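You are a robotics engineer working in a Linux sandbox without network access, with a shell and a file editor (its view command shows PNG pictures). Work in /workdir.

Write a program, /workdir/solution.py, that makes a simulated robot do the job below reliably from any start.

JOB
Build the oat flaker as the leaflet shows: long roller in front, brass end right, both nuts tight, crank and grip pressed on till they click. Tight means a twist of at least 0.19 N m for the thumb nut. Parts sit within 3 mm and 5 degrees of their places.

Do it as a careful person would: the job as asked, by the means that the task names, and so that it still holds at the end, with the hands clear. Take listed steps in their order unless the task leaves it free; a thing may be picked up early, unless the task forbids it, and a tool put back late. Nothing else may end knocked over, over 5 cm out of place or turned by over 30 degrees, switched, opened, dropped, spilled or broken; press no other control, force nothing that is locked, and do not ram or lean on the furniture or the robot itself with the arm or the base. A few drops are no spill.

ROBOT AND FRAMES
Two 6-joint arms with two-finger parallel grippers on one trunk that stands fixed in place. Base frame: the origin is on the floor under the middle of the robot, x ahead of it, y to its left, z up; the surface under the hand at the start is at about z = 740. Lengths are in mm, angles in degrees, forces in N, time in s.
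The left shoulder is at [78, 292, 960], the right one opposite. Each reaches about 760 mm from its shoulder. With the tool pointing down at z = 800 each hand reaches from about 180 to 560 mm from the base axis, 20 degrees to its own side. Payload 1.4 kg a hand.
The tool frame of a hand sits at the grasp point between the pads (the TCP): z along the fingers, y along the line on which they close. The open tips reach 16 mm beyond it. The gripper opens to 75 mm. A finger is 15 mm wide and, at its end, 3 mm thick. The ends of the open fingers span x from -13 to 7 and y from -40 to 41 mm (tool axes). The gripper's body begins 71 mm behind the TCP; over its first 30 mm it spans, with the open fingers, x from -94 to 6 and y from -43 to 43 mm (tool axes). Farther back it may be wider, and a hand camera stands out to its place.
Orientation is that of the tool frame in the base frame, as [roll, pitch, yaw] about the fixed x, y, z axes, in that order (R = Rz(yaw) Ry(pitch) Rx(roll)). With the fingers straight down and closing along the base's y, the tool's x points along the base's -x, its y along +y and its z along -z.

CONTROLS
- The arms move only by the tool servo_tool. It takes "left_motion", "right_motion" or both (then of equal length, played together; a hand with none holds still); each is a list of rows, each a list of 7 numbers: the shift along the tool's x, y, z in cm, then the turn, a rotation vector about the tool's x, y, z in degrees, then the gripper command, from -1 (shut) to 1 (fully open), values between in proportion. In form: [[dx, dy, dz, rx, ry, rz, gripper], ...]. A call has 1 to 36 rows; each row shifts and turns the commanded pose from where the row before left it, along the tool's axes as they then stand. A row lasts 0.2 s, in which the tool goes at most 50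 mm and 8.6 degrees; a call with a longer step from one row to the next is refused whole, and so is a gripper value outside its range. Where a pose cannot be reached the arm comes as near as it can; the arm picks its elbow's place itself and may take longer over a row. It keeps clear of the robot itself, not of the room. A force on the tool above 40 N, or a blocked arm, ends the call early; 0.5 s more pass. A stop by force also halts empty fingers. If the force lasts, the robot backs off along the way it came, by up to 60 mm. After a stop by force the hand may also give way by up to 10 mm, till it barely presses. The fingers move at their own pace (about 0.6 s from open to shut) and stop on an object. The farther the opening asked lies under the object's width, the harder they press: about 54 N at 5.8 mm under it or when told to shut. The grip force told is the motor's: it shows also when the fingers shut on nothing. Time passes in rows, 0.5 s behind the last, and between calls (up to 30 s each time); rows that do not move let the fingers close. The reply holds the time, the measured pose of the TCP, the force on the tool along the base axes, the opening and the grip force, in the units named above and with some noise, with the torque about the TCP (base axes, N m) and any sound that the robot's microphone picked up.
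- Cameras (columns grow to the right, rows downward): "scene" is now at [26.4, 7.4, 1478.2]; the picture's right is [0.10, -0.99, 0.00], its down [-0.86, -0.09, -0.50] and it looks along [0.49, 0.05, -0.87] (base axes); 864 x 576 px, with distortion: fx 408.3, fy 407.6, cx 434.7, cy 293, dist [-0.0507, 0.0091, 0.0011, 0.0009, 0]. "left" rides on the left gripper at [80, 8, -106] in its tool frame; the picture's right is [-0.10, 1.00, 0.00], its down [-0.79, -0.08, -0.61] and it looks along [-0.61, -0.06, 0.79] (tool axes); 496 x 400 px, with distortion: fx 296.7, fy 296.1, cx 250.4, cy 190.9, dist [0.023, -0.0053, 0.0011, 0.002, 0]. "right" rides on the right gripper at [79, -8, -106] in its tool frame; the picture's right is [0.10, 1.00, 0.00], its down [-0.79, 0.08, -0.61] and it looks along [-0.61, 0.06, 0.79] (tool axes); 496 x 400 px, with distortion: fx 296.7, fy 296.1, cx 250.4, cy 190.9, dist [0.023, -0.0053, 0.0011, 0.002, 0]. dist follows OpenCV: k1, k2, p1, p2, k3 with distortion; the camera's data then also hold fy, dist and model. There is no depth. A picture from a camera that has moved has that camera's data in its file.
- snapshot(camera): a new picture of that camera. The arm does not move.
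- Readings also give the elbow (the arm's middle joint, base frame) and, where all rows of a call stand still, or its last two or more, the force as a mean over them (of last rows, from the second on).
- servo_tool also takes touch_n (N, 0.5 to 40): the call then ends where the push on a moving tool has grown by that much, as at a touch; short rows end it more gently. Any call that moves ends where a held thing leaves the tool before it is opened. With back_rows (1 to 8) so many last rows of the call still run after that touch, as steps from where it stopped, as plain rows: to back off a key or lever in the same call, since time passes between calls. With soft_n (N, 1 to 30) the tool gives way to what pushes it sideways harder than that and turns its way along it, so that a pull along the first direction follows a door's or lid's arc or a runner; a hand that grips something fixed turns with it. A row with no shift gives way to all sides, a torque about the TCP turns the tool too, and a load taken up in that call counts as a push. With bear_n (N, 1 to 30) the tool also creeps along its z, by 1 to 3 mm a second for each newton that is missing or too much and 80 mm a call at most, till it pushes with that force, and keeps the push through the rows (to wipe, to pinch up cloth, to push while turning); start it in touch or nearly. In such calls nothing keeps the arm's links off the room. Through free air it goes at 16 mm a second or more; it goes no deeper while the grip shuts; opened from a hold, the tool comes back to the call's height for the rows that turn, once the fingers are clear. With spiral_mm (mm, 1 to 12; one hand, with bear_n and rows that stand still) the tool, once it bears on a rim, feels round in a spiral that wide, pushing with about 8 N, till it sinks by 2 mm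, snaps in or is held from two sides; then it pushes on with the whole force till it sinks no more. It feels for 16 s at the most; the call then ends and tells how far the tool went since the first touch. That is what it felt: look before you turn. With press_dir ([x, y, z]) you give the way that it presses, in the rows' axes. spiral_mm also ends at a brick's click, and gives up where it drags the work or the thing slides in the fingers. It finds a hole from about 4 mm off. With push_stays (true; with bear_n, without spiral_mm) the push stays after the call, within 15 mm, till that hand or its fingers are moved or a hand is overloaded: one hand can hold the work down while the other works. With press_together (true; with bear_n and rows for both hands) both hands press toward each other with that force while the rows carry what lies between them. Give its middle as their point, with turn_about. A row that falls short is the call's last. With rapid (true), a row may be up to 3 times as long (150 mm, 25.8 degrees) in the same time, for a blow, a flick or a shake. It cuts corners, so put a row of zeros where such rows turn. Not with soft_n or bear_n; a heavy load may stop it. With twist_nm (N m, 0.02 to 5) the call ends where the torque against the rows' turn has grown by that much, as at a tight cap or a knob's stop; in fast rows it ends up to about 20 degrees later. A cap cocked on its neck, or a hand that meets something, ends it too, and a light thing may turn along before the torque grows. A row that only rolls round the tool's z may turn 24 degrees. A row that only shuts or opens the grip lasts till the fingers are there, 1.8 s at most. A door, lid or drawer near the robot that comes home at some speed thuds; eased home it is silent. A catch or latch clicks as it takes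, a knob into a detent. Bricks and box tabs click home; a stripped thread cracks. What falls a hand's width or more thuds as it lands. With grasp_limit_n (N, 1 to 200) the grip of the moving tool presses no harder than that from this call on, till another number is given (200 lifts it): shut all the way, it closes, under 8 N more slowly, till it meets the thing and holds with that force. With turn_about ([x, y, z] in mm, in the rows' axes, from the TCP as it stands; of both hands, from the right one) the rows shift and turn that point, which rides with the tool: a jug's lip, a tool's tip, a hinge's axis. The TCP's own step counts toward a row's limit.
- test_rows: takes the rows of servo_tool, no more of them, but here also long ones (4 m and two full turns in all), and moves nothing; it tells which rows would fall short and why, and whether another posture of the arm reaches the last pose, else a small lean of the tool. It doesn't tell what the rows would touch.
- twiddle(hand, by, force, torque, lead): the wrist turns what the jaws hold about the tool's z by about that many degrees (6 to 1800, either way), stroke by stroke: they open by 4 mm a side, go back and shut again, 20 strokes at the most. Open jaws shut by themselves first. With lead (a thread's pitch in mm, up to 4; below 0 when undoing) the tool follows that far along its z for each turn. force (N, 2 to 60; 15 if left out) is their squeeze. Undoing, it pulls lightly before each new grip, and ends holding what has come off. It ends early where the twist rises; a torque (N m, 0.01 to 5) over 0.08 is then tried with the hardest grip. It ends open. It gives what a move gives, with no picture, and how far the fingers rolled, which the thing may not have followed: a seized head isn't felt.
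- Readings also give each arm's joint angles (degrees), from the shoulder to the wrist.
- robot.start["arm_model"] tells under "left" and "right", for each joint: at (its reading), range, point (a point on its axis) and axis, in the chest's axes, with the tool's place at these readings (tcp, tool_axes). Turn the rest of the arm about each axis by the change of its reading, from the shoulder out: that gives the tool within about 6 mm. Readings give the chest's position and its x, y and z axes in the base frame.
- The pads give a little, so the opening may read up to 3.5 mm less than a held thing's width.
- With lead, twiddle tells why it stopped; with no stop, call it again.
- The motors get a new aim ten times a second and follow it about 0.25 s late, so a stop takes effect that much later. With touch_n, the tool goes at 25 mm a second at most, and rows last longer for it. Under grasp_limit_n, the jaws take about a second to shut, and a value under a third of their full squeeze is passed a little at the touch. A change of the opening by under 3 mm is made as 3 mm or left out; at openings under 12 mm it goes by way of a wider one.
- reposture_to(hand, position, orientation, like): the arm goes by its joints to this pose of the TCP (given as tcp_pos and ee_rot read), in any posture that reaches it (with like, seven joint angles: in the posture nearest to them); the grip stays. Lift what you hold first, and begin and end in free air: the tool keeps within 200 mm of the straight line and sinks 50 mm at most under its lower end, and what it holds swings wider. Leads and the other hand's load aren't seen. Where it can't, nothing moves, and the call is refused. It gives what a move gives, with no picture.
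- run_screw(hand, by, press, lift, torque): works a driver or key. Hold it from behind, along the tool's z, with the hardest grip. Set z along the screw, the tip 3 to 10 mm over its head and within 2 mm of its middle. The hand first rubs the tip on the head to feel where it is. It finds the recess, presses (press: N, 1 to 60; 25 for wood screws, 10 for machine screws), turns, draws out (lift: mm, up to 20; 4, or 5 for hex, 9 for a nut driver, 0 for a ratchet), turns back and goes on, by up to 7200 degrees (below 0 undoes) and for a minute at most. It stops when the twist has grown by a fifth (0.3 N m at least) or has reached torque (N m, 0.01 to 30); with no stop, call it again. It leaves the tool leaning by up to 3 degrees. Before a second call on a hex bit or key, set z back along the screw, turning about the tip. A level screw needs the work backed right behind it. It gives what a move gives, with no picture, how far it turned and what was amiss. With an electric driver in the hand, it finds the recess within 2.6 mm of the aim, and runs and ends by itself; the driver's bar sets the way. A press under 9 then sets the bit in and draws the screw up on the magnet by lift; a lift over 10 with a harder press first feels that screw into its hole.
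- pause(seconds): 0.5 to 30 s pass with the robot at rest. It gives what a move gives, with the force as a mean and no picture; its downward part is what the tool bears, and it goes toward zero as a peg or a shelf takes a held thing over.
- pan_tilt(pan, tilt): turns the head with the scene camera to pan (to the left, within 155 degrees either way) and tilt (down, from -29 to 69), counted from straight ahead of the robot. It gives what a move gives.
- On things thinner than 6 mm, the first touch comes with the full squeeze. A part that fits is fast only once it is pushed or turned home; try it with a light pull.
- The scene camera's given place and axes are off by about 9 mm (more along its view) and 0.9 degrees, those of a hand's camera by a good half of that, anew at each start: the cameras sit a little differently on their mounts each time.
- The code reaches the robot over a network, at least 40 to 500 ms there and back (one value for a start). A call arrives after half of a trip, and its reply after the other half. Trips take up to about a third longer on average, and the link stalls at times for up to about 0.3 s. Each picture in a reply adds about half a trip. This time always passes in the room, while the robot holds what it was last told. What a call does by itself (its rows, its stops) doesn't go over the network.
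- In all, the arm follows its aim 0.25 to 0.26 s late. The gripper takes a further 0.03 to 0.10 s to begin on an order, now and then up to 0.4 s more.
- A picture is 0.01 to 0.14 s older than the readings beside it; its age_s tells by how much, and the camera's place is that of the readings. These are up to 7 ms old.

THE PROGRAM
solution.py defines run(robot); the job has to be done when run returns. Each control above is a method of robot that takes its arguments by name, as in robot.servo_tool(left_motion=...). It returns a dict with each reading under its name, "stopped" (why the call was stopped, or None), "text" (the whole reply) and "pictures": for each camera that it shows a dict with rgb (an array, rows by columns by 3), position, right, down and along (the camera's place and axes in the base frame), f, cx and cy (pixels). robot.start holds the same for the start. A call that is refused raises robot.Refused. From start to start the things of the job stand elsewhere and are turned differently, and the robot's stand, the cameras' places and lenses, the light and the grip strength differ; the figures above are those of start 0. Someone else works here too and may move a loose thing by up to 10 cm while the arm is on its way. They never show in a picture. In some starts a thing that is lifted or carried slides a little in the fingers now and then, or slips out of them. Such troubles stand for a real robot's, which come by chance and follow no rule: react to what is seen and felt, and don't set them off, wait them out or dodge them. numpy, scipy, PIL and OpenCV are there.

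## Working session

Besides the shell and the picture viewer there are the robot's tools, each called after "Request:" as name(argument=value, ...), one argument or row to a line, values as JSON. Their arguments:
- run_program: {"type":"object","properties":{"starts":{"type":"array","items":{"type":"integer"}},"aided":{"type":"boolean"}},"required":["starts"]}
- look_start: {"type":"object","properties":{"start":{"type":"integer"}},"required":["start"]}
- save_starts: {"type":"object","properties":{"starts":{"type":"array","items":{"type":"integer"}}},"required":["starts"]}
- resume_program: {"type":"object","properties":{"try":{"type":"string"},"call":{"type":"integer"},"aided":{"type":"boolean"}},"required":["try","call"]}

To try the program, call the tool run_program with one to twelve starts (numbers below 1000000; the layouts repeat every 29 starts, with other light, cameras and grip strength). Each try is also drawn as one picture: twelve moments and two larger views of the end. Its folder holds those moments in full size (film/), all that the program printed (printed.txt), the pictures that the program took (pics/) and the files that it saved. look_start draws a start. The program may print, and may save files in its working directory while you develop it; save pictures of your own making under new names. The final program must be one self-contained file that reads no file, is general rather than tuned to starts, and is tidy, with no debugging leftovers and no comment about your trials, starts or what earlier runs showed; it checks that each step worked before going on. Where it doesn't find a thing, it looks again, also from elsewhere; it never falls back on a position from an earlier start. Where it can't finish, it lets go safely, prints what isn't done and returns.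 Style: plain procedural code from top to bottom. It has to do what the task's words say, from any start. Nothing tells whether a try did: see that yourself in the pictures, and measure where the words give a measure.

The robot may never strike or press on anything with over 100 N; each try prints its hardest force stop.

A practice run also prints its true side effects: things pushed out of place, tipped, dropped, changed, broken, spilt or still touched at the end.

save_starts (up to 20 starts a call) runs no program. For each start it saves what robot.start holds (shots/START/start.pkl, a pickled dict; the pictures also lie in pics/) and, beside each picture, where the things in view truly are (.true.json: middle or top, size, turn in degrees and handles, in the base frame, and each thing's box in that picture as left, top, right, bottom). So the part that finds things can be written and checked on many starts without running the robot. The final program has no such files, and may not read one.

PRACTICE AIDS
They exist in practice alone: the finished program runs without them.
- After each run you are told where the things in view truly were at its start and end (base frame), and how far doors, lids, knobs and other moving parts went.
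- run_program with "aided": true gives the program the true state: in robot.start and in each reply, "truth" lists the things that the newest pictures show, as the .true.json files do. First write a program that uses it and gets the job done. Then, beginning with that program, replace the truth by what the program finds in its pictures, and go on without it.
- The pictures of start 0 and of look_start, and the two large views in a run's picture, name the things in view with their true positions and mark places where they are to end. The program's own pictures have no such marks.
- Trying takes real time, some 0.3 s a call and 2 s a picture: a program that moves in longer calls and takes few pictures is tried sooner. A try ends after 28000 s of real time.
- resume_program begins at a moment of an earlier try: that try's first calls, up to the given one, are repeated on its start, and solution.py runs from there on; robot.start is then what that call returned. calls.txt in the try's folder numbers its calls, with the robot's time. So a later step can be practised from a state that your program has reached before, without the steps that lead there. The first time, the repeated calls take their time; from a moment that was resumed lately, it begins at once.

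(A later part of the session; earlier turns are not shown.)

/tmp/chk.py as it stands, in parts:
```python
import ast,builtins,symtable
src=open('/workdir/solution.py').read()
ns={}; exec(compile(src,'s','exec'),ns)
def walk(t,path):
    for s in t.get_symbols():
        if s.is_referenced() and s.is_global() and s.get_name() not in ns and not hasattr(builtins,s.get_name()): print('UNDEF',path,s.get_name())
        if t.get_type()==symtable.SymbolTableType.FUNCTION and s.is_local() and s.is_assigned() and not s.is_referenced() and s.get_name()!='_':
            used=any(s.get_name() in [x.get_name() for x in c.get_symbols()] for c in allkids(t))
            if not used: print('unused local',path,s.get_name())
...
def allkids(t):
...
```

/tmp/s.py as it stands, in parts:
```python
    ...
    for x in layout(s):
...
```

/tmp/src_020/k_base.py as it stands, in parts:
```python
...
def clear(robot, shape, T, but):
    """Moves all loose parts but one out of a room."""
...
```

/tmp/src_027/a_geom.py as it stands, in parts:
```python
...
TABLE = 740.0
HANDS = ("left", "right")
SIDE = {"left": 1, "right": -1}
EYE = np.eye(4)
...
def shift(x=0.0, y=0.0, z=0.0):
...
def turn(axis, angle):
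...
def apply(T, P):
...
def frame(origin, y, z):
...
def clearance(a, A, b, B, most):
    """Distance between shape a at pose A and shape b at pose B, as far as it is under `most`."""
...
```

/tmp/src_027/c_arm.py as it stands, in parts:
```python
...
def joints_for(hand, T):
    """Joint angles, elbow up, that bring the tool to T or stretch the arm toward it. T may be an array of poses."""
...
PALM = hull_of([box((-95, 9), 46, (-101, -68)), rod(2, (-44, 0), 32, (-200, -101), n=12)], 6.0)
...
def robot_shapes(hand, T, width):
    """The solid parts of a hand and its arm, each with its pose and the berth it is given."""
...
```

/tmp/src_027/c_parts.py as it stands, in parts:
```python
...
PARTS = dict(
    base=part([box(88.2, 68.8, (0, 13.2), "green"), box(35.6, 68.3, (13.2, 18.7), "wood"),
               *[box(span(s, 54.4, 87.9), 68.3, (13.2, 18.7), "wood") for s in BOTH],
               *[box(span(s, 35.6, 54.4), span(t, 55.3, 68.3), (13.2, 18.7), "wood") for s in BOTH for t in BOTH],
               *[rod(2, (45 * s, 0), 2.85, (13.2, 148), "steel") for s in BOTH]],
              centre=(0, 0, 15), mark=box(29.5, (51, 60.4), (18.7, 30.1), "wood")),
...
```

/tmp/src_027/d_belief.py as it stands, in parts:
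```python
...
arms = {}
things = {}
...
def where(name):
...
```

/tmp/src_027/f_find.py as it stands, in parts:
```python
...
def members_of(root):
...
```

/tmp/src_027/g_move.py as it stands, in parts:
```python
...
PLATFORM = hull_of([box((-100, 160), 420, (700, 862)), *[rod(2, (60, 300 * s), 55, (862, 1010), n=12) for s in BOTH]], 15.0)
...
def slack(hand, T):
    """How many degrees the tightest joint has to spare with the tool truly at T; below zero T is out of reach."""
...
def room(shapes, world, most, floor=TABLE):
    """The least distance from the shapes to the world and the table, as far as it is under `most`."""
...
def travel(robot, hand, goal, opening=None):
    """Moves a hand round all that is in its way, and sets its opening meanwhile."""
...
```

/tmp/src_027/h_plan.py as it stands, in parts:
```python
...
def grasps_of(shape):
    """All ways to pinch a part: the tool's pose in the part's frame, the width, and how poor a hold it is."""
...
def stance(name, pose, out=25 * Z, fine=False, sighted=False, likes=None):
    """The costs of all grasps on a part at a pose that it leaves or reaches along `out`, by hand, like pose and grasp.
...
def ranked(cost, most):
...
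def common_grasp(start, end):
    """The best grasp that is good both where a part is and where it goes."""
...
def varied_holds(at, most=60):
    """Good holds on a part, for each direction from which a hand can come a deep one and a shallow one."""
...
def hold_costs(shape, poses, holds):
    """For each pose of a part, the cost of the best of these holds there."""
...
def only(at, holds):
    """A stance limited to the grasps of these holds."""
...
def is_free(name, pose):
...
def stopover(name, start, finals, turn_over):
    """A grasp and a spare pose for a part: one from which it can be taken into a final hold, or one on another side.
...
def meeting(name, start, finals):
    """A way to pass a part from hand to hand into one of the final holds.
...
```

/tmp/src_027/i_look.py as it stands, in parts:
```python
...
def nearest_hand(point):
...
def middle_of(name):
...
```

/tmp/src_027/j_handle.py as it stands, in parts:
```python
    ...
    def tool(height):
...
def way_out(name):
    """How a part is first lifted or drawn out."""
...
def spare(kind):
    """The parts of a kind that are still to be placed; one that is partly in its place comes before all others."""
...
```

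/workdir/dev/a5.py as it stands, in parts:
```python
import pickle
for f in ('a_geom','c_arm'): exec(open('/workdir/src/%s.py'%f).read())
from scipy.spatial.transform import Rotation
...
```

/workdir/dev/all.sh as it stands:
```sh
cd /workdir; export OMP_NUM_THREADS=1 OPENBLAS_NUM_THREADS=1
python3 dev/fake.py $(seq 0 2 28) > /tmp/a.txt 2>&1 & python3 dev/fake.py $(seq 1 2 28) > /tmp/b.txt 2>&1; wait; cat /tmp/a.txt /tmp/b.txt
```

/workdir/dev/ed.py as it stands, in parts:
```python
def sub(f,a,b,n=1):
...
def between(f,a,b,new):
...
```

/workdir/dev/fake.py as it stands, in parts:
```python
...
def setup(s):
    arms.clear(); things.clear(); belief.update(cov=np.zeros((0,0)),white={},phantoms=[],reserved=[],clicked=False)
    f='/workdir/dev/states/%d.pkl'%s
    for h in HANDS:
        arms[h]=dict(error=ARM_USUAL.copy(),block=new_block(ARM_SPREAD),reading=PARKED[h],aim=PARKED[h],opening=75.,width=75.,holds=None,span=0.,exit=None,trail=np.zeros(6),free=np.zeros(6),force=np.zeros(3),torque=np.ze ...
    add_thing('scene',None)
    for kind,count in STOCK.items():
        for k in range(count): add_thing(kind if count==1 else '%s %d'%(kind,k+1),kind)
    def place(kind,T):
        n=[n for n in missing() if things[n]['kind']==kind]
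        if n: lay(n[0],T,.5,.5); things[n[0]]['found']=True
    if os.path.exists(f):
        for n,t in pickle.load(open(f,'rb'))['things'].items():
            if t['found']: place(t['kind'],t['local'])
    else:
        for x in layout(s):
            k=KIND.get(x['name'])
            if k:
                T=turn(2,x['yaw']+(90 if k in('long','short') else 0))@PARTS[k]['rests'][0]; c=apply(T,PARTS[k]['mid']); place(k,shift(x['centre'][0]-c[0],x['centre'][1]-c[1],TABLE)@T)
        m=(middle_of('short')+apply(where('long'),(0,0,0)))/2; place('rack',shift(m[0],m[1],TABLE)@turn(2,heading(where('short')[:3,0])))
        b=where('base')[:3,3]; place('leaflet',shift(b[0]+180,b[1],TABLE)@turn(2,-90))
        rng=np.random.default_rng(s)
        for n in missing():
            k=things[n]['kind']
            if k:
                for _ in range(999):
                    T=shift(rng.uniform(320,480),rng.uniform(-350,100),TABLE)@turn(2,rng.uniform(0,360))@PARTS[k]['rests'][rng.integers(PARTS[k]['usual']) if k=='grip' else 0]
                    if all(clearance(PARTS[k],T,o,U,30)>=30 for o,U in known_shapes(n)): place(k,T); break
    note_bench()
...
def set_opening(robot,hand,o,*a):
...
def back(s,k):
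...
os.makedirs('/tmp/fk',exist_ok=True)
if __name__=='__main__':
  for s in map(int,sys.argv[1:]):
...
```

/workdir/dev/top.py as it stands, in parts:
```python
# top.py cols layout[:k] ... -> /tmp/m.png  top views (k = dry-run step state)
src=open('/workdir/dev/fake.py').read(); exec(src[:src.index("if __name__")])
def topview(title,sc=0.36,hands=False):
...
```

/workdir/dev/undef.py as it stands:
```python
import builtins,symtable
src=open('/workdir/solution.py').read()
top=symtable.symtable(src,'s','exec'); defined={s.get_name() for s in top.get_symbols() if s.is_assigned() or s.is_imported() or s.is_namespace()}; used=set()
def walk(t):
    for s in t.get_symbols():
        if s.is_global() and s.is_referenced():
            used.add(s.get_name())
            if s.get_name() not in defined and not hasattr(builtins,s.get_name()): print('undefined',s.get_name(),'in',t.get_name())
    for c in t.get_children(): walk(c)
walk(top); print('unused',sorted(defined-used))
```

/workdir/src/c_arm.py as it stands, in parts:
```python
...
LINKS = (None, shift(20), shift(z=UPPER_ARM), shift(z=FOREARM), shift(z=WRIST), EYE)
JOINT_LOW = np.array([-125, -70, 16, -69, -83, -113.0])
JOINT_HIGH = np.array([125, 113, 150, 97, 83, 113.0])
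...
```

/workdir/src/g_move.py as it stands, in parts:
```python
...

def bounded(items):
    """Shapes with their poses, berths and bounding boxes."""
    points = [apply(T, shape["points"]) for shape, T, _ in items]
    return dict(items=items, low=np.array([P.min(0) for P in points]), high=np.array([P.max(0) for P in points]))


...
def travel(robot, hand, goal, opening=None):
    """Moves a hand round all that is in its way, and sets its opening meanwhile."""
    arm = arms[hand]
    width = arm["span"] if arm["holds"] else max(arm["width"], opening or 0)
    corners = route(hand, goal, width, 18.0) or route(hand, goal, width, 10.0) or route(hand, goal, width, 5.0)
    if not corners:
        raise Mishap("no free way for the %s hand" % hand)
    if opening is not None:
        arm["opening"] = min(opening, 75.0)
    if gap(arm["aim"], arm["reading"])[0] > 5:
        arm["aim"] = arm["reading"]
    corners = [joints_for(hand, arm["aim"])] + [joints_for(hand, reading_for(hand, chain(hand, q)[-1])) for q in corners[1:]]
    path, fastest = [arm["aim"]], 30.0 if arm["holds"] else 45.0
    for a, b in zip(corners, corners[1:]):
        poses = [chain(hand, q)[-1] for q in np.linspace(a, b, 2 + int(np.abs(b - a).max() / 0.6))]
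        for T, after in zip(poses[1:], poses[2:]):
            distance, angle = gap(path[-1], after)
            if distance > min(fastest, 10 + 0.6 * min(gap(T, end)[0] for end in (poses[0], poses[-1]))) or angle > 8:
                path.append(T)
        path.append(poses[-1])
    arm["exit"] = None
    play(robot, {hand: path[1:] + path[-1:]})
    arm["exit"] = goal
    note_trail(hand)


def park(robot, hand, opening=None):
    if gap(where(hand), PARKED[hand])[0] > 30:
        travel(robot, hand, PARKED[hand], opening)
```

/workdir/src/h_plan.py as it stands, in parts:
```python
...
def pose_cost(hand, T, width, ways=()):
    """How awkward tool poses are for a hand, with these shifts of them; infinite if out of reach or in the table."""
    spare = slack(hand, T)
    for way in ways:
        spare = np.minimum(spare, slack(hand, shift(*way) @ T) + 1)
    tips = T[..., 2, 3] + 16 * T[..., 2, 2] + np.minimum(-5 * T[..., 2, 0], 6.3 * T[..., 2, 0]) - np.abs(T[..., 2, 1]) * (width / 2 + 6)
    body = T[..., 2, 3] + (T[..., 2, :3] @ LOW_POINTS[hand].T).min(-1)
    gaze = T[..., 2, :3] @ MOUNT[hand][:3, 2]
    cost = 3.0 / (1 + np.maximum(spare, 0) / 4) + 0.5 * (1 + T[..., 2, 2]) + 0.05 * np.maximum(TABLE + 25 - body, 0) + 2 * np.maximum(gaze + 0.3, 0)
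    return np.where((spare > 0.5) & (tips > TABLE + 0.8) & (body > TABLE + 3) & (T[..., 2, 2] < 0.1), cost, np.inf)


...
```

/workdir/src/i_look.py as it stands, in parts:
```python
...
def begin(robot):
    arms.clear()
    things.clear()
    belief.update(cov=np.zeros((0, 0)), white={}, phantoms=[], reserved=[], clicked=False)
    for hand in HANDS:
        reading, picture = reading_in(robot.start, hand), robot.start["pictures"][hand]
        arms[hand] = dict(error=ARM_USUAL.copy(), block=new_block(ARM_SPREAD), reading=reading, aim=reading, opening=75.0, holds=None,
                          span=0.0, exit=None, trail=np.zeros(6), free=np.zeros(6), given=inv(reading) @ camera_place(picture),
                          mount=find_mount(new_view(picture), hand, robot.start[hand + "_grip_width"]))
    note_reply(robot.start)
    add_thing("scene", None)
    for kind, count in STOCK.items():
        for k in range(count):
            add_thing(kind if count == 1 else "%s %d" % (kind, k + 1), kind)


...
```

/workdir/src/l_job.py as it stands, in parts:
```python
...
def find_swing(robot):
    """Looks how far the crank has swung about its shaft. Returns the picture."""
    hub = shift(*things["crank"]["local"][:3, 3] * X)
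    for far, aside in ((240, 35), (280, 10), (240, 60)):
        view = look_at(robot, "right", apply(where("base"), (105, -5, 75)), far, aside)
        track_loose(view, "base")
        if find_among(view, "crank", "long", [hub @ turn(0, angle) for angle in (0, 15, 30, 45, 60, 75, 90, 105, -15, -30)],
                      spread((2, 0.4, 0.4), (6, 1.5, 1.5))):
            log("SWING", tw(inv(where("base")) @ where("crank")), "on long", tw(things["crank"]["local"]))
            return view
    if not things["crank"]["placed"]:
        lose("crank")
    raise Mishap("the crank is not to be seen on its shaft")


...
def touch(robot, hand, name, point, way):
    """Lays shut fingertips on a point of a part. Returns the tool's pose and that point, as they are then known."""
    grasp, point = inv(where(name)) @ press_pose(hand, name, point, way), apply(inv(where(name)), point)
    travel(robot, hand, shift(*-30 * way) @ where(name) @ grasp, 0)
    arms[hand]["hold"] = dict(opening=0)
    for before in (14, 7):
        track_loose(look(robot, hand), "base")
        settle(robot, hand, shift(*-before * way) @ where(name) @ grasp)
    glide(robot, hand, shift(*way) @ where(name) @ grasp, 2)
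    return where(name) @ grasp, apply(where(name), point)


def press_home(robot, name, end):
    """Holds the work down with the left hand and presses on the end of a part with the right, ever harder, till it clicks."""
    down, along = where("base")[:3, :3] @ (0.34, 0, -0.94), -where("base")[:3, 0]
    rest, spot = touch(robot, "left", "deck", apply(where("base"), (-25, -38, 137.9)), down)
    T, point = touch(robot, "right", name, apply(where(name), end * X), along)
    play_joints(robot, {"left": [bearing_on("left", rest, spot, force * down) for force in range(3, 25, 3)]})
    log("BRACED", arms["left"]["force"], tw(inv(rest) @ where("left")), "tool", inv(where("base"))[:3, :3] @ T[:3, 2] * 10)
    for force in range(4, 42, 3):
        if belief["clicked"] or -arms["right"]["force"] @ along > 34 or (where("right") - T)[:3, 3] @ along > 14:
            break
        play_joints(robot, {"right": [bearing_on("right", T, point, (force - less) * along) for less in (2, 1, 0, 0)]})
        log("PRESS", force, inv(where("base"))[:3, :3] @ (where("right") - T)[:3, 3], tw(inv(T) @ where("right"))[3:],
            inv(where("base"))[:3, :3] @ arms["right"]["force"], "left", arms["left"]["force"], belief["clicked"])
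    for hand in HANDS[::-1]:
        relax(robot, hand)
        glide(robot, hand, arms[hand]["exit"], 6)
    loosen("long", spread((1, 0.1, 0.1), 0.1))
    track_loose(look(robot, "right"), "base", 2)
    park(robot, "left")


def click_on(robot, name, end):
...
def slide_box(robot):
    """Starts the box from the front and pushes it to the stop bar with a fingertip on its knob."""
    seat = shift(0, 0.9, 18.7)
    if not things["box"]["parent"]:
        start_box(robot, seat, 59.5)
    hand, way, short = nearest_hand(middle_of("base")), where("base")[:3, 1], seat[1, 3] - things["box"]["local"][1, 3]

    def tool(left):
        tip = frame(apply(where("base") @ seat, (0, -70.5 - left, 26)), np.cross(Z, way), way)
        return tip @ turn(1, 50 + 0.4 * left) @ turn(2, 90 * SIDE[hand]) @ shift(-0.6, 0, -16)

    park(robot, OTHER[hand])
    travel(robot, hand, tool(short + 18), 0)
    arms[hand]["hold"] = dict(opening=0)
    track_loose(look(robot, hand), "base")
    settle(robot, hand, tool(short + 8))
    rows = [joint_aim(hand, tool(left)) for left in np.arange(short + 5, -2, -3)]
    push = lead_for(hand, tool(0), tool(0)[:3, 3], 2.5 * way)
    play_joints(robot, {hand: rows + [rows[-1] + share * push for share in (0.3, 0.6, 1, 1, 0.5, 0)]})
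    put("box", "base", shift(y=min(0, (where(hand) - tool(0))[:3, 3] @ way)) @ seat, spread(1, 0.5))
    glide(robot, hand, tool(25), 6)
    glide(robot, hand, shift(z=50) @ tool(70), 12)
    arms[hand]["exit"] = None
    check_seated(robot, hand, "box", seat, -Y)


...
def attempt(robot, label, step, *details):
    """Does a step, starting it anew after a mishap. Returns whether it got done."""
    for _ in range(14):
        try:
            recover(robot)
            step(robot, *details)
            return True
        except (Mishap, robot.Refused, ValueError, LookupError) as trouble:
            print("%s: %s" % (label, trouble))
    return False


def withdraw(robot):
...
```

```bash
cd /workdir && export OMP_NUM_THREADS=1 OPENBLAS_NUM_THREADS=1 && cat dev/ed.py && python3 - <<'E'
exec(open('/workdir/dev/ed.py').read())
sub('c_arm','16, -69, -83','16, -66.5, -83')
sub('g_move','''def bounded(items):''','''def shun(hand, T):
    """Notes a tool pose that led to a mishap, so that the next plan favours other postures."""
    arms[hand]["shunned"].append(joints_for(hand, T))


def bounded(items):''')
sub('g_move','''    if not corners:
        raise''','''    if not corners:
        shun(hand, goal)
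        raise''')
sub('g_move','''def park(robot, hand, opening=None):''','''def travel_shut(robot, hand, goal):
    arms[hand]["hold"] = dict(opening=0)
    set_opening(robot, hand, 0)
    travel(robot, hand, goal)


def park(robot, hand, opening=None):''')
sub('h_plan','''    return np.where((spare > 0.5)''','''    if arms[hand]["shunned"]:
        cost = cost + 0.5 * (np.abs(joints_for(hand, T)[..., None, :] - arms[hand]["shunned"]).max(-1) < 15).sum(-1) ** 1.5
    return np.where((spare > 0.5)''')
sub('i_look','''span=0.0, exit=None, trail''','''span=0.0, exit=None, shunned=[], trail''')
sub('l_job','''    travel(robot, hand, shift(*-30 * way) @ where(name) @ grasp, 0)
    arms[hand]["hold"] = dict(opening=0)
''','''    travel_shut(robot, hand, shift(*-30 * way) @ where(name) @ grasp)
''')
sub('l_job','''    travel(robot, hand, tool(short + 18), 0)
    arms[hand]["hold"] = dict(opening=0)
''','''    travel_shut(robot, hand, tool(short + 18))
''')
sub('l_job','50 + 0.4 * left','50 + 0.48 * left')
sub('l_job','''* X)
    for far, aside in''','''* X)
    park(robot, "left")
    for far, aside in''')
sub('l_job','''    """Does a step, starting it anew after a mishap. Returns whether it got done."""
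''','''    """Does a step, starting it anew after a mishap. Returns whether it got done."""
    for arm in arms.values():
        arm["shunned"].clear()
''')
sub('l_job','''            print("%s: %s" % (label, trouble))
''','''            print("%s: %s" % (label, trouble))
            for hand in HANDS:
                shun(hand, where(hand))
''')
E
sed -i 's/span=0.,exit=None,trail/span=0.,exit=None,shunned=[],trail/' dev/fake.py; cat dev/fake2.py; cat dev/wrap.py; cat src/k_base.py
```

```text
def sub(f,a,b,n=1):
    f='/workdir/'+f; s=open(f).read(); assert a in s,(f,a); open(f,'w').write(s.replace(a,b,n))
def between(f,a,b,new):
    f='/workdir/'+f; s=open(f).read(); i=s.index(a); j=s.index(b,i) if b else len(s); open(f,'w').write(s[:i]+new+s[j:])
log=lambda *a:None
bearing_on=lambda hand,T,*a:joint_aim(hand,T)
track=lambda *a:True
def examine(robot,name):
    p=middle_of(name); h=nearest_hand(p); park(robot,OTHER[h]); look_at(robot,h,p,150+1.5*PARTS[things[name]['kind']]['radius'],0); things[name]['examined']=True; OUT.append('E')
after_tight=lambda *a:None
def find_swing(robot):
    look_at(robot, "right", apply(where("base"), (105, -5, 75)), 240, 35); put('crank','long',shift(86)@turn(0,0 if 'HS' in OUT else SW[0]),spread(.3,.3))
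_rd,_ns,_pc,_pp=run_down,nut_stroke,press_home,press_pose
TW=[0]
def twist_felt(hand): TW[0]+=.2; return TW[0]
def run_down(robot,name,seat):
    W.update(left=24,right=24); TW[0]=0; h=_rd(robot,name,seat); W.clear(); return h
def nut_stroke(name,seat):
    h,g=_ns(name,seat); OUT.append('N%s%d'%(h[0],len(g)*6)); return h,g
def press_pose(hand,name,point,way):
    T=_pp(hand,name,point,way); OUT.append('P%s%d/%.2f'%(hand[0],np.degrees(np.arccos(min(1,T[:3,2]@way))),np.linalg.norm(lead_for(hand,T,point,way)[3:]))); return T
def press_home(robot,*a): _pc(robot,*a); belief['clicked']=True
def note_bench(view=None):
    feet = [P[:2] for shape, T in known_shapes(None) for P in apply(T, shape["points"]) if P[2] < TABLE + 15]
    for side in BOTH: feet.append((480, side * (max(side * y for _, y in feet) + 40)))
    normals = np.array([turn(2, side + slant)[:2, 0] for side in range(0, 360, 90) for slant in (-6, 0, 6)])
    belief.update(bench=np.c_[normals, -(np.array(feet) @ normals.T).max(0)], front=min(x for x, _ in feet))
SW=[float(os.environ.get('SW',4.5))]
_so2=slip_on
def slip_on(robot,name,*a,**k):
    _so2(robot,name,*a,**k)
    if name=='crank':
        h=[x for x in HANDS if arms[x].get('hold') and arms[x]['exit'] is not None and np.linalg.norm(where(x)[:3,3]-middle_of('crank'))<150][0]; g=arms[h]['hold']['g']; G=grasps_of(PARTS['crank'])
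        OUT.append('C(a%d w%.0f at%s)'%(np.degrees(untwist(things['crank']['local'])[3]),G['width'][g],G['pose'][g][:3,3].round()))
_ins=insert
def insert(robot,fit):
    if things[fit['name']]['kind'] in os.environ.get('EYE','hopper').split():
        h=fit['hand']; o=OTHER[h]; travel(robot,h,tool_over(fit,fit['gates'][0]+22))
        for height in (fit['gates'][0]+22,0):
            glide(robot,h,tool_over(fit,height)); look_at(robot,o,where(fit['name'])[:3,3],250)
            view=dict(f=296.7,fy=296.1,cx=250.4,cy=190.9,dist=np.zeros(5),rgb=np.empty((400,496,0)),rides=o,mount=MOUNT[o]); T=where(h)
            view['shades']=[(s,inv(view['mount'])@U) for s,U in own_shades(o,75)]+[(s,inv(camera_of(view))@U) for s,U,_ in robot_shapes(h,T,arms[h]['width'])]
            OUT.append('[%d %d/%d]'%(np.linalg.norm(camera_of(view)[:3,3]-where(fit['name'])[:3,3]),shown(view,fit['name']),sum(shown(view,m) for m in members_of('base')))); park(robot,o)
        glide(robot,h,tool_over(fit,fit['gates'][0]+22))
    _ins(robot,fit)


# ================= dev wrapper (not part of the final program)
import pickle, time, traceback, base64, zlib, os
np.set_printoptions(precision=1, suppress=True, linewidth=250)
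DEV = dict(depth=0, calls=0, view=None, t=0.0, f=None, truth=None)
def log(*a):
    if DEV["f"] is None: DEV["f"] = open("log.txt", "w")
    print("%4d %5.0f %s%s" % (DEV["calls"], DEV["t"], " " * DEV["depth"], " ".join(map(str, a))), file=DEV["f"], flush=True)
def tw(T):
    d = untwist(T); return np.r_[d[:3], np.degrees(d[3:])]
def flush_view():
    v = DEV["view"]
    if v is None: return
    DEV["view"] = None
    try:
        back = inv(camera_of(v))
        rec = dict(call=v["call"], snap=DEV["snaps"], rides=v["rides"], mount=v["mount"], cam=camera_of(v), truth=v["truth"], lens={k: v[k] for k in ("f", "fy", "cx", "cy", "dist")},
                   things={n: (t["kind"], back @ where(n), t["parent"]) for n, t in things.items() if t["found"]},
                   width={h: arms[h]["width"] for h in HANDS}, tool={h: where(h) for h in HANDS}, reading={h: arms[h]["reading"] for h in HANDS})
        with open("looks.pkl", "ab") as f: pickle.dump(rec, f)
    except Exception: traceback.print_exc()
class Spy:
    def __init__(s, r): s.r = r; s.start = r.start; s.Refused = r.Refused
    def __getattr__(s, k):
        f = getattr(s.r, k)
        def g(**kw):
            flush_view()
            out = f(**kw); DEV["calls"] += 1; DEV["snaps"] = DEV.get("snaps", 0) + (k == "snapshot"); DEV["t"] = out.get("time_s", DEV["t"]); DEV["truth"] = out.get("truth")
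            if k not in ("snapshot", "servo_tool") or out.get("stopped") or "out of reach" in out["text"] or out.get("heard"):
                log("CALL", k, {a: b for a, b in kw.items() if "motion" not in a}, "|", " ".join(l for l in out["text"].split("\n") if not l.startswith(("left_", "right_", "chest", "head", "time_s")))[:700])
            if k != "snapshot":
                with open("calls.pkl", "ab") as f2: pickle.dump((DEV["calls"], k, kw, {a: b for a, b in out.items() if a not in ("pictures", "truth")}, {h: arms[h]["aim"] for h in arms}), f2)
            return out
        return g
def short(a):
    if isinstance(a, Spy): return ""
    if isinstance(a, dict) and "rgb" in a: return ""
    if isinstance(a, dict) and "side" in a: return "[%s side%d h%d]" % (a["hand"], a["side"], a["height"])
    if isinstance(a, dict) and "opening" in a: return "[%s g%d open%.0f cost%.1f way%s]" % (a["hand"], a.get("g", -1), a["opening"], a.get("cost", 0), np.round(a["way"]))
    if isinstance(a, dict) and "host" in a: return "<%s>" % a["name"]
    if isinstance(a, dict) and "merit" in a: return "q%.2f c%.2f m%.2f" % (a["quality"], a.get("colour", 0), a["merit"])
    if isinstance(a, dict): return str({k: round(float(v), 2) for k, v in a.items()}) if all(np.isscalar(v) and not isinstance(v, str) for v in a.values()) else "{..}"
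    if isinstance(a, np.ndarray) and a.ndim == 1 and a.size > 3: return "%.0f..%.0f" % (a[0], a[-1])
    if isinstance(a, list) and len(a) > 6 and np.isscalar(a[0]): return "%.0f*%d" % (a[0], len(a))
    if isinstance(a, np.ndarray): return str(np.round(a[:3, 3])) if a.shape == (4, 4) else str(np.round(a)) if a.size < 4 else ""
    if isinstance(a, (list, tuple, set)): return "(" + ",".join(short(x) for x in list(a)[:4]) + ")"
    return "%.1f" % a if isinstance(a, float) else str(a)
def fit_state(fit):
    T = inv(where(fit["host"]) @ fit["local"]) @ where(fit["name"]); R = fit["local"][:3, :3]; d = tw(T); a = arms[fit["hand"]]
    return "off %s rot %s F %s" % (R @ d[:3], R @ d[3:], np.round(a["force"]))
def trace(name, enter=True):
    f = globals().get(name)
    if f is None: return
    def g(*a, **kw):
        t0 = time.process_time(); args = " ".join(filter(None, map(short, a)))
        if enter: log(name, args); DEV["depth"] += 1
        try: out = f(*a, **kw)
        finally: DEV["depth"] -= enter
        dt = time.process_time() - t0
        fit = [x for x in a if isinstance(x, dict) and "host" in x and things[x["name"]]["parent"] in HANDS]
        if not enter or out is not None or fit: log(name, args if not enter else "", "->", short(out) if out is not None else "", fit_state(fit[0]) if fit else "", "(%.0fs)" % dt if dt > 2 else "")
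        return out
    globals()[name] = g
for _n in "survey refresh hunt take set_down move_aside fetch insert let_go check_seated".split() + EXTRA_TRACE: trace(_n)
for _n in "search travel push inspect common_grasp stopover set_opening".split() + EXTRA_LEAF: trace(_n, False)
_look, _track, _confirm = look, track, confirm
def look(robot, camera):
    v = _look(robot, camera); v["call"] = DEV["calls"]; v["truth"] = DEV["truth"]; DEV["view"] = v; return v
def track(view, name, mover, *a, **kw):
    b = inv(camera_of(view)) @ where(name); out = _track(view, name, mover, *a, **kw)
    log("track", name, out, " ".join(DEV.get("j", [])[-2:]), "moved", tw(inv(b) @ inv(camera_of(view)) @ where(name))); return out
_judged = judged
def judged(*a, **kw):
    f = _judged(*a, **kw); DEV["j"] = DEV.get("j", [])[-1:] + ["m%.2f/q%.2f/L%d/s%.0f" % (f["merit"], f["quality"], f["length"], f.get("strain", 0))]; return f
def confirm(view, names, *a, **kw):
    out = _confirm(view, names, *a, **kw)
    if out: log("confirm", " ".join("%s:%.2f" % (n.replace(" ", ""), m) for n, m in out.items()))
    return out
def after_tight(robot, hand): pass
def save_state(tag):
    pickle.dump(dict(arms=arms, things=things, belief=belief, calls=DEV["calls"]), open("state_%s.pkl" % tag, "wb"))
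def load_state(robot):
    s = pickle.loads(zlib.decompress(base64.b85decode(STATE)))
    arms.update(s["arms"]); things.update(s["things"]); belief.update(s["belief"]); DEV["calls"] = s["calls"]; belief.setdefault("clicked", False)
    for a in arms.values(): a.setdefault("exit", None); a.setdefault("trail", np.zeros(6))
    for t in things.values(): t.setdefault("vouched", False)
_run, _begin, _survey = run, begin, survey
def _marked(k, step):
    def g(robot, *a):
        if not FIRST <= k <= LAST: return
        log("==== STEP", k, STEPS[k][0]); t0 = time.time()
        try: step(robot, *a)
        except Exception as e:
            if not isinstance(e, (Mishap, robot.Refused)): log(traceback.format_exc()); print(traceback.format_exc()[-300:])
            log("MISHAP", e); DEV["mis", k] = DEV.get(("mis", k), 0) + 1
            if DEV["mis", k] > (int(MOST) if "did not click" not in str(e) else 0):
                raise RuntimeError("too many mishaps: %s" % e)
            raise Mishap(str(e))
        log("==== DONE", k, "%.0fs" % (time.time() - t0)); save_state("%02d" % (k + 1)); DEV["done"] = k
    return g
def run(robot):
    global begin, survey, STEPS
    robot = Spy(robot); t0 = time.time()
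    if STATE: begin, survey = load_state, lambda robot: None
    else:
        def survey(robot): _survey(robot); save_state("00")
    ALL = [(s[0], _marked(k, s[1]), *s[2:]) for k, s in enumerate(STEPS)]
    names = STEPS
    class Part(list):
        def __iter__(s): return iter(ALL[FIRST:LAST + 1])
    STEPS = Part(names)
    try: (AFTER or _run)(robot)
    except Exception:
        log(traceback.format_exc()); print(traceback.format_exc()[-500:])
    flush_view(); save_state("end")
    print("last step done", DEV.get("done"), "calls", DEV["calls"], "real %.0f cpu %.0f sim %.0f" % (time.time() - t0, time.process_time(), DEV["t"]))


# ------------------------------------------------------------------ sliding the base to where both hands reach over it

ROD_OPENING = 24.0
ROD_LIFT = 7.0
ROD_HOLDS = ((65, 48), (85, 38), (85, 62), (105, 25), (105, 50), (105, 68))
WORK_ROOM = hull_of([box((-100, 110), (-130, 75), (0, 20))], 8.0)


def base_path(site, bend):
    """The poses that the base passes: it comes nearer first and, with a bend, goes sideways late. A small turn is made on the way,
    a large one at a halt behind the site, where no corner swings over the table's edge."""
    start = where("base")
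    yaw, swing = heading(start[:3, 0]), wrap(heading(site[:3, 0]) - heading(start[:3, 0]))
    early, behind = (swing, 0) if abs(swing) < 35 else (0, max(belief["front"] + 100 - site[0, 3], 0))
    halt = shift(behind) @ site
    steps = np.linspace(0, 1, 1 + int(max(gap(start, halt)[0] / 25 + 0.55, abs(early) / 10 + 0.5)))
    return ([shift(*start[:2, 3] + share ** np.array([1 / bend, bend]) * (halt - start)[:2, 3], TABLE) @ turn(2, yaw + share * early)
             for share in steps]
            + [halt @ turn(2, angle) for angle in np.linspace(early - swing, 0, 1 + int(abs(swing - early) / 12))[1:]]
            + [shift(left) @ site for left in np.linspace(behind, 0, 1 + int(behind / 25 + 0.8))[1:]])


def choose_site():
    """The place for the base and the bend of its way there with the least to clear away."""
    def cost(site, bend):
        return abs(site[1, 3] - 50) / 70 + bend / 2 + sum(50 if name in FIXTURES else 1 + PARTS[things[name]["kind"]]["radius"] / 50
                                                          for name in in_the_way(PARTS["base"], base_path(site, bend), 18))

    return min(((shift(405, y, TABLE) @ turn(2, -90), bend) for y in range(-20, 101, 10) for bend in (1, 1.5)), key=lambda way: cost(*way))


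def on_rod(grip, base):
    return shift(*apply(base, (45 * grip["side"], 0, grip["height"]))) @ grip["axes"]


def rod_grips(hand, path):
    """Ways for a hand to hold a rod, each with its shapes at the poses of the path that it can follow."""
    world, grips = surroundings(hand, ("base",), PARKED[OTHER[hand]]), []
    worlds = [bounded(world["items"] + [(PARTS["base"], T, 0.0)]) for T in path]
    for side, swing, (height, tilt) in itertools.product(BOTH, range(10, 100, 20), ROD_HOLDS):
        grip = dict(hand=hand, side=side, height=height, opening=ROD_OPENING, shapes=[],
                    axes=turn(2, -swing * SIDE[hand]) @ turn(1, -tilt) @ DOWN @ shift(1.5, 0, -5))
        grip["way"] = -STANDOFF * grip["axes"][:3, 2]
        for T, there in zip(path, worlds):
            tool = on_rod(grip, T)
            shapes = robot_shapes(hand, tool, ROD_OPENING)
            back = shift(*grip["way"]) @ tool
            if min(slack(hand, tool), slack(hand, back)) < 3 or room(shapes + robot_shapes(hand, back, ROD_OPENING), there, 7) < 7:
                break
            grip["shapes"].append(shapes)
        grips.append(grip)
    return grips


def plan_slide(path):
    """Grips on the rods, and how many poses of the path they can take the base through. One hand alone only draws it a little nearer."""
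    lefts, rights = (rod_grips(hand, path) for hand in HANDS)
    pairs = [(left, right) for left in lefts for right in rights if left["side"] != right["side"]]
    best, most = None, 1

    def merit(grips, count):
        return count - sum(grip["height"] for grip in grips) / 250

    for pair in sorted(pairs, key=lambda pair: -merit(pair, min(len(grip["shapes"]) for grip in pair))):
        steps = list(zip(pair[0]["shapes"], pair[1]["shapes"]))
        if best and merit(pair, len(steps)) <= merit(best, most):
            break
        count = next((k for k, (left, right) in enumerate(steps) if room(left, bounded(right), 20) < 20), len(steps))
        if count > 1 and (not best or merit(pair, count) > merit(best, most)):
            best, most = pair, count
    if best:
        return best, most
    singles = [grip for grip in lefts + rights if len(grip["shapes"]) > 3 and gap(path[0], path[3])[0] > 40]
    if not singles:
        raise Mishap("the rods of the base cannot be reached")
    way = (path[3] - path[0])[:3, 3]
    return [min(singles, key=lambda grip: grip["height"] + (grip["axes"][:3, 2] - grip["side"] * path[0][:3, 0]) @ way)], 4


def haul(robot, grips, path):
    """Draws the base along the path by its rods. The hands take some of its weight, and pull the harder the more it lags."""
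    pulls = {grip["hand"]: 2.0 for grip in grips}
    for A, B in zip(path, path[1:]):
        ways = {grip["hand"]: (on_rod(grip, B) - on_rod(grip, A))[:3, 3] for grip in grips}
        ways = {hand: way / max(np.linalg.norm(way), 3) for hand, way in ways.items()}
        for shares in ((0.25, 0.5, 0.75, 1), *[(1, 1, 1)] * 4):
            tools = {grip["hand"]: [on_rod(grip, blend(A, B, share)) for share in shares] for grip in grips}
            play_joints(robot, {hand: [bearing_on(hand, T, T[:3, 3], ROD_LIFT * Z + pulls[hand] * ways[hand]) for T in tools[hand]] for hand in tools})
            lags = {hand: (tools[hand][-1] - where(hand))[:3, 3] @ ways[hand] for hand in tools}
            log("HAUL", *["%s pull %.1f lag %.1f off %s F %s" % (h, pulls[h], lags[h], (tools[h][-1] - where(h))[:3, 3], arms[h]["force"]) for h in tools])
            pulls = {hand: np.clip(pulls[hand] + 0.25 * lags[hand], 0, 22) for hand in pulls}
            if max(lags.values()) < (3 if B is path[-1] else 10):
                break
        if max(lags.values()) > 18:
            return


def slide_base(robot, grips, path):
    """Takes hold of the rods and slides the base along the path; it is too heavy to carry."""
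    hands = [grip["hand"] for grip in grips]
    for hand, grip in zip(hands, grips):
        travel(robot, hand, outside(grip, on_rod(grip, where("base"))), ROD_OPENING)
        arms[hand]["hold"] = grip
        check_place(robot, hand, "base")
        settle(robot, hand, shift(*grip["way"]) @ on_rod(grip, where("base")), tries=1)
        settle(robot, hand, on_rod(grip, where("base")), 3.0, 3.0)
        set_opening(robot, hand, 0)
        if not 3 < arms[hand]["width"] < 8:
            raise Mishap("the fingers missed a rod")
    try:
        haul(robot, grips, path)
        relax(robot, *hands)
    finally:
        rods = {grip["side"]: apply(where(grip["hand"]), (-1.5, 0, 5)) for grip in grips}
        across = rods[1] - rods[-1] if len(rods) > 1 else 90 * where("base")[:3, 0]
        middle = np.mean([rod - side * across / 2 for side, rod in rods.items()], axis=0)
        lay("base", shift(*middle[:2], TABLE) @ turn(2, heading(across)), 3.0, 3.0)
        for hand, grip in zip(hands, grips):
            arms[hand]["exit"] = outside(grip, where(hand))
    for hand in hands[::-1]:
        set_opening(robot, hand, ROD_OPENING)
        glide(robot, hand, arms[hand]["exit"], 10)
        track_loose(look(robot, hand), "base")
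        park(robot, hand)


def place_base(robot):
    """Clears a way and brings the base before the robot, front forward."""
    site, bend = choose_site()
    for _ in range(20):
        if gap(where("base"), site)[0] < 12 and gap(where("base"), site)[1] < 6:
            belief["reserved"] = [(WORK_ROOM, where("base"))]
            things["base"]["placed"] = True
            return
        path = base_path(site, bend)
        belief["reserved"] = [(PARTS["base"], T) for T in path] + [(WORK_ROOM, site)]
        blockers = set(in_the_way(PARTS["base"], path, 18))
        if not move_aside(robot, sorted(blockers - set(FIXTURES))):
            refresh(robot)
            if blockers.issuperset(in_the_way(PARTS["base"], path, 18)):
                grips, count = plan_slide(path)
                slide_base(robot, grips, path[:count])
    raise Mishap("the base did not get to its place")Traceback (most recent call last):
  File "<stdin>", line 2, in <module>
  File "<string>", line 2, in sub
FileNotFoundError: [Errno 2] No such file or directory: '/workdir/c_arm'
```

```bash
cd /workdir && export OMP_NUM_THREADS=1 OPENBLAS_NUM_THREADS=1 && python3 - <<'E'
exec(open('/workdir/dev/ed.py').read())
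_s=sub
def sub(f,a,b): _s('src/%s.py'%f,a,b)
sub('c_arm','16, -69, -83','16, -66.5, -83')
sub('g_move','''def bounded(items):''','''def shun(hand, T):
    """Notes a tool pose that led to a mishap, so that the next plan favours other postures."""
    arms[hand]["shunned"].append(joints_for(hand, T))


def bounded(items):''')
sub('g_move','''    if not corners:
        raise''','''    if not corners:
        shun(hand, goal)
        raise''')
sub('g_move','''def park(robot, hand, opening=None):''','''def travel_shut(robot, hand, goal):
    arms[hand]["hold"] = dict(opening=0)
    set_opening(robot, hand, 0)
    travel(robot, hand, goal)


def park(robot, hand, opening=None):''')
sub('h_plan','''    return np.where((spare > 0.5)''','''    if arms[hand]["shunned"]:
        cost = cost + 0.5 * (np.abs(joints_for(hand, T)[..., None, :] - arms[hand]["shunned"]).max(-1) < 15).sum(-1) ** 1.5
    return np.where((spare > 0.5)''')
sub('i_look','''span=0.0, exit=None, trail''','''span=0.0, exit=None, shunned=[], trail''')
sub('l_job','''    travel(robot, hand, shift(*-30 * way) @ where(name) @ grasp, 0)
    arms[hand]["hold"] = dict(opening=0)
''','''    travel_shut(robot, hand, shift(*-30 * way) @ where(name) @ grasp)
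''')
sub('l_job','''    travel(robot, hand, tool(short + 18), 0)
    arms[hand]["hold"] = dict(opening=0)
''','''    travel_shut(robot, hand, tool(short + 18))
''')
sub('l_job','50 + 0.4 * left','50 + 0.48 * left')
sub('l_job','''* X)
    for far, aside in''','''* X)
    park(robot, "left")
    for far, aside in''')
sub('l_job','''    """Does a step, starting it anew after a mishap. Returns whether it got done."""
''','''    """Does a step, starting it anew after a mishap. Returns whether it got done."""
    for arm in arms.values():
        arm["shunned"].clear()
''')
sub('l_job','''            print("%s: %s" % (label, trouble))
''','''            print("%s: %s" % (label, trouble))
            for hand in HANDS:
                shun(hand, where(hand))
''')
E
grep -c shunned dev/fake.py; cp /tmp/all.out /tmp/all_old.out; (timeout 575 bash dev/all.sh > /tmp/all.out 2>&1; grep -c . /tmp/all.out; grep -i -E "FAIL|Error|Trace" /tmp/all.out | head -20)
```

```text
1
145
```

```bash
cd /workdir && export OMP_NUM_THREADS=1 OPENBLAS_NUM_THREADS=1 && for f in /tmp/all_old.out /tmp/all.out; do echo $(grep -o '~' $f | wc -l) $(grep -o ' H ' $f | wc -l); done; cat > /tmp/bx.py <<'E'
import sys; sys.argv=['x']
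src=open('/workdir/dev/fake.py').read().replace("if __name__=='__main__':","if 0:"); exec(src)
for s in (0,9,15):
  for x,y,yaw in ((384,40,-93),(405,-15,-95),(424,100,-85),(400,0.5,-86)):
    back(s,18); D=shift(x,y,TABLE)@turn(2,yaw); things['base']['local']=D
    seat=shift(0,0.9,18.7); hand=nearest_hand(middle_of('base')); way=where('base')[:3,1]
    for k in (0.4,0.48):
        out=[]
        for left in (77,65,50,35,20,8,0):
            tip=frame(apply(where("base")@seat,(0,-70.5-left,26)),np.cross(Z,way),way)
            T=tip@turn(1,50+k*left)@turn(2,90*SIDE[hand])@shift(-0.6,0,-16); S=robot_shapes(hand,T,0)
            W=bounded([(PARTS[things[n]['kind']],where(n),0.) for n in members_of('base')])
            out.append('%2.0f/%2.0f/%2.0f'%(room(S,W,60),clearance(PLATFORM,EYE,PALM,T,60),slack(hand,T)))
        print(s,x,y,hand[0],k,' '.join(out))
  break
# shunning changes the plan
back(18,10); 
for n in range(4):
    names=spare('keeper'); name=names[0]; start=stance(name,where(name),way_out(name)); end=stance(name,where('base')@shift(-45,0,105.2),53*Z,fine=True,sighted=True)
    t=time.time(); h=stopover(name,start,varied_holds(end),False); T=h[1]['pose']@grasps_of(PARTS['keeper'])['pose'][h[1]['g']]; print(n,T[:3,3].round(),joints_for(h[1]['hand'],T).round(),'%.1f'%(time.time()-t)); shun(h[1]['hand'],T)
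E
python3 /tmp/bx.py
```

```text
207 0
207 0
0 384 40 l 0.4 44/12/45 44/14/43 42/17/41 33/22/40 24/22/38 24/28/36 20/26/36
0 384 40 l 0.48 31/21/46 37/23/47 36/23/44 29/26/41 24/26/39 24/28/37 20/26/36
0 405 -15 r 0.4 44/34/43 44/38/46 40/42/50 32/44/54 24/42/54 22/43/50 20/41/47
0 405 -15 r 0.48 36/45/39 37/47/43 32/49/47 29/49/52 24/46/56 22/43/50 20/41/47
0 424 100 l 0.4 44/53/43 44/56/41 40/59/40 32/59/38 24/57/36 22/54/34 20/51/33
0 424 100 l 0.48 29/60/47 34/60/45 32/60/42 29/60/39 24/60/37 22/55/35 20/51/33
0 400 0.5 l 0.4 44/30/42 44/32/45 40/37/49 32/40/53 24/39/54 22/39/50 20/37/47
0 400 0.5 l 0.48 37/41/38 37/42/42 32/44/46 29/45/51 24/43/56 22/40/50 20/37/47
0 [585. 325. 765.] [ -7.  53. 103. -35. -17.  72.] 0.8
1 [585. 325. 765.] [ -7.  53. 103. -35. -17.  72.] 0.9
2 [585. 325. 765.] [ -7.  53. 103. -35. -17.  72.] 0.9
3 [585. 325. 765.] [ -7.  53. 103. -35. -17.  72.] 0.9
```

```bash
cd /workdir && export OMP_NUM_THREADS=1 OPENBLAS_NUM_THREADS=1 && cat > /tmp/bx2.py <<'E'
import sys; sys.argv=['x']
src=open('/workdir/dev/fake.py').read().replace("if __name__=='__main__':","if 0:"); exec(src)
back(18,10); 
print([(n,where(n)[:3,3].round()) for n in spare('keeper')])
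for n in range(9):
    names=spare('keeper'); name=names[0]; start=stance(name,where(name),way_out(name)); end=stance(name,where('base')@shift(-45,0,105.2),53*Z,fine=True,sighted=True)
    t=time.time(); h=stopover(name,start,varied_holds(end),False); T=h[1]['pose']@grasps_of(PARTS['keeper'])['pose'][h[1]['g']]; print(n,T[:3,3].round(),joints_for(h[1]['hand'],T).round(),h[0]['cost'],h[1]['cost'],'%.1f'%(time.time()-t)); shun(h[1]['hand'],T)
E
python3 /tmp/bx2.py; grep '^18 ' /tmp/all.out | cut -c1-250
```

```text
[('keeper 1', array([751., 540., 740.]))]
0 [585. 325. 765.] [ -7.  53. 103. -35. -17.  72.] 1.7830526024182904 3.2266854326695507 0.9
1 [585. 325. 765.] [ -7.  53. 103. -35. -17.  72.] 1.7830526024182904 3.7266854326695507 0.5
2 [585. 325. 765.] [ -7.  53. 103. -35. -17.  72.] 1.7830526024182904 4.6408989950426465 0.6
3 [585. 325. 765.] [ -7.  53. 103. -35. -17.  72.] 1.7830526024182904 5.824761644022867 0.9
4 [585. 325. 765.] [ -7.  53. 103. -35. -17.  72.] 1.7830526024182904 7.226685432669551 0.9
5 [585. 325. 765.] [ -7.  53. 103. -35. -17.  72.] 1.7830526024182904 8.816855376419024 0.9
6 [585. 325. 765.] [ -7.  53. 103. -35. -17.  72.] 1.7830526024182904 10.575154661019084 0.9
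7 [585. 325. 765.] [ -7.  53. 103. -35. -17.  72.] 1.7830526024182904 12.486815021395618 0.9
8 [585. 325. 765.] [ -7.  53. 103. -35. -17.  72.] 1.7830526024182904 14.540393931654311 0.9
18 43s/14 ~bear0 ~bear0 ~bear0 ~grip0 ~nut 0 ~nut 0 S8/8(65@48,65@48) l29 l29 l0 l30 l15 r30 l21 l60 l15 ~keep4 l30 E ~box0 ~lid0 r45 l14 Nl234 r29 Nl222 ~grip0 ~cran0 r15 C(a90 w10 at[  5.  13. -21.]) Pl11/0.05 Pr17/0.12 E r45 Pl11/0.05 Pr25/0.27 ~h
```

```bash
cd /workdir && export OMP_NUM_THREADS=1 OPENBLAS_NUM_THREADS=1 && python3 - <<'E'
exec(open('/workdir/dev/ed.py').read())
between('src/h_plan.py','''        for k, in ranked(hold_costs(shape, puts, firsts) + cost, 40):''','''def meeting(''','''        hoped, best, least = hold_costs(shape, puts, firsts) + cost, None, np.inf
        for k, in ranked(hoped, 40):
            there = hoped[k] < least - 0.7 and is_free(name, poses[k]) and stance(name, puts[k])
            holds = there and common_grasp(start, dict(there, cost=only(there, firsts)))
            real = cost[k] + holds[1]["cost"] + grasps_of(shape)["cost"][holds[1]["g"]] if holds else np.inf
            there = real < least and stance(name, poses[k])
            if there and (not finals or varied_holds(dict(there, cost=only(there, finals)), 1)):
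                best, least = (holds[0], dict(holds[1], lands=poses[k] @ holds[1]["like"])), real
        if best:
            return best
    return None


''')
E
python3 /tmp/bx2.py; (timeout 560 bash dev/all.sh > /tmp/all.out 2>&1; grep -c . /tmp/all.out; grep -i -E "FAIL|Error|Trace" /tmp/all.out | head -20)
```

```text
[('keeper 1', array([751., 540., 740.]))]
0 [622. 370. 766.] [ -5.  60.  83. -18. -30.  71.] 1.5300640548682312 2.7656106718388638 0.9
1 [627. 462. 766.] [  2.  72.  51.  15. -48.  51.] 1.5300640548682312 2.818916121393441 0.9
2 [591. 318. 766.] [-15.  70.  52.  33. -57.  29.] 1.5300640548682312 2.8987082696363298 1.0
3 [622. 514. 766.] [ 13.  62.  80. -21. -15.  81.] 1.5300640548682312 2.843866008937356 0.9
4 [585. 328. 766.] [ -2.  52. 107. -39.  -2.  89.] 1.5300640548682312 2.9311677514045704 0.9
5 [591. 318. 766.] [-15.  70.  52.  33. -57.  29.] 1.5300640548682312 3.3987082696363298 1.0
6 [624. 368. 765.] [ -7.  64.  71.  -4. -42.  52.] 1.7830526024182904 3.1556246357198274 1.2
7 [585. 325. 765.] [ -7.  53. 103. -35. -17.  72.] 1.7830526024182904 3.2266854326695507 1.9
8 [621. 427. 765.] [ 25.  62.  78. -15.  32. -61.] 1.7814115649543973 3.2036036422850613 1.7
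145
```

```bash
cd /workdir && export OMP_NUM_THREADS=1 OPENBLAS_NUM_THREADS=1 && echo $(grep -o '~' /tmp/all.out | wc -l) $(grep -o ' H ' /tmp/all.out | wc -l); grep -E '^[0-9]+ ' /tmp/all.out | awk '{printf "%s ",$2}'; echo; python3 dev/build.py dev && python3 dev/undef.py; python3 dev/build.py final && python3 /tmp/chk.py | grep -v -E "unused local|UNDEF \[\]"; rm -rf /tmp/src_028; cp -r src /tmp/src_028; cp solution.py /tmp/solution_028.py
```

```text
207 0
28s/7 23s/7 23s/7 25s/7 33s/11 28s/11 24s/9 22s/7 22s/7 35s/12 19s/6 18s/4 19s/5 19s/5 22s/5 26s/10 23s/9 29s/13 23s/10 26s/8 25s/8 17s/7 20s/7 22s/9 23s/5 19s/5 17s/7 21s/5 23s/5 
unused ['_begin', 'after_tight', 'finger_shape', 'mount_bearing', 'os', 'screw_nut']
longest line 159
```

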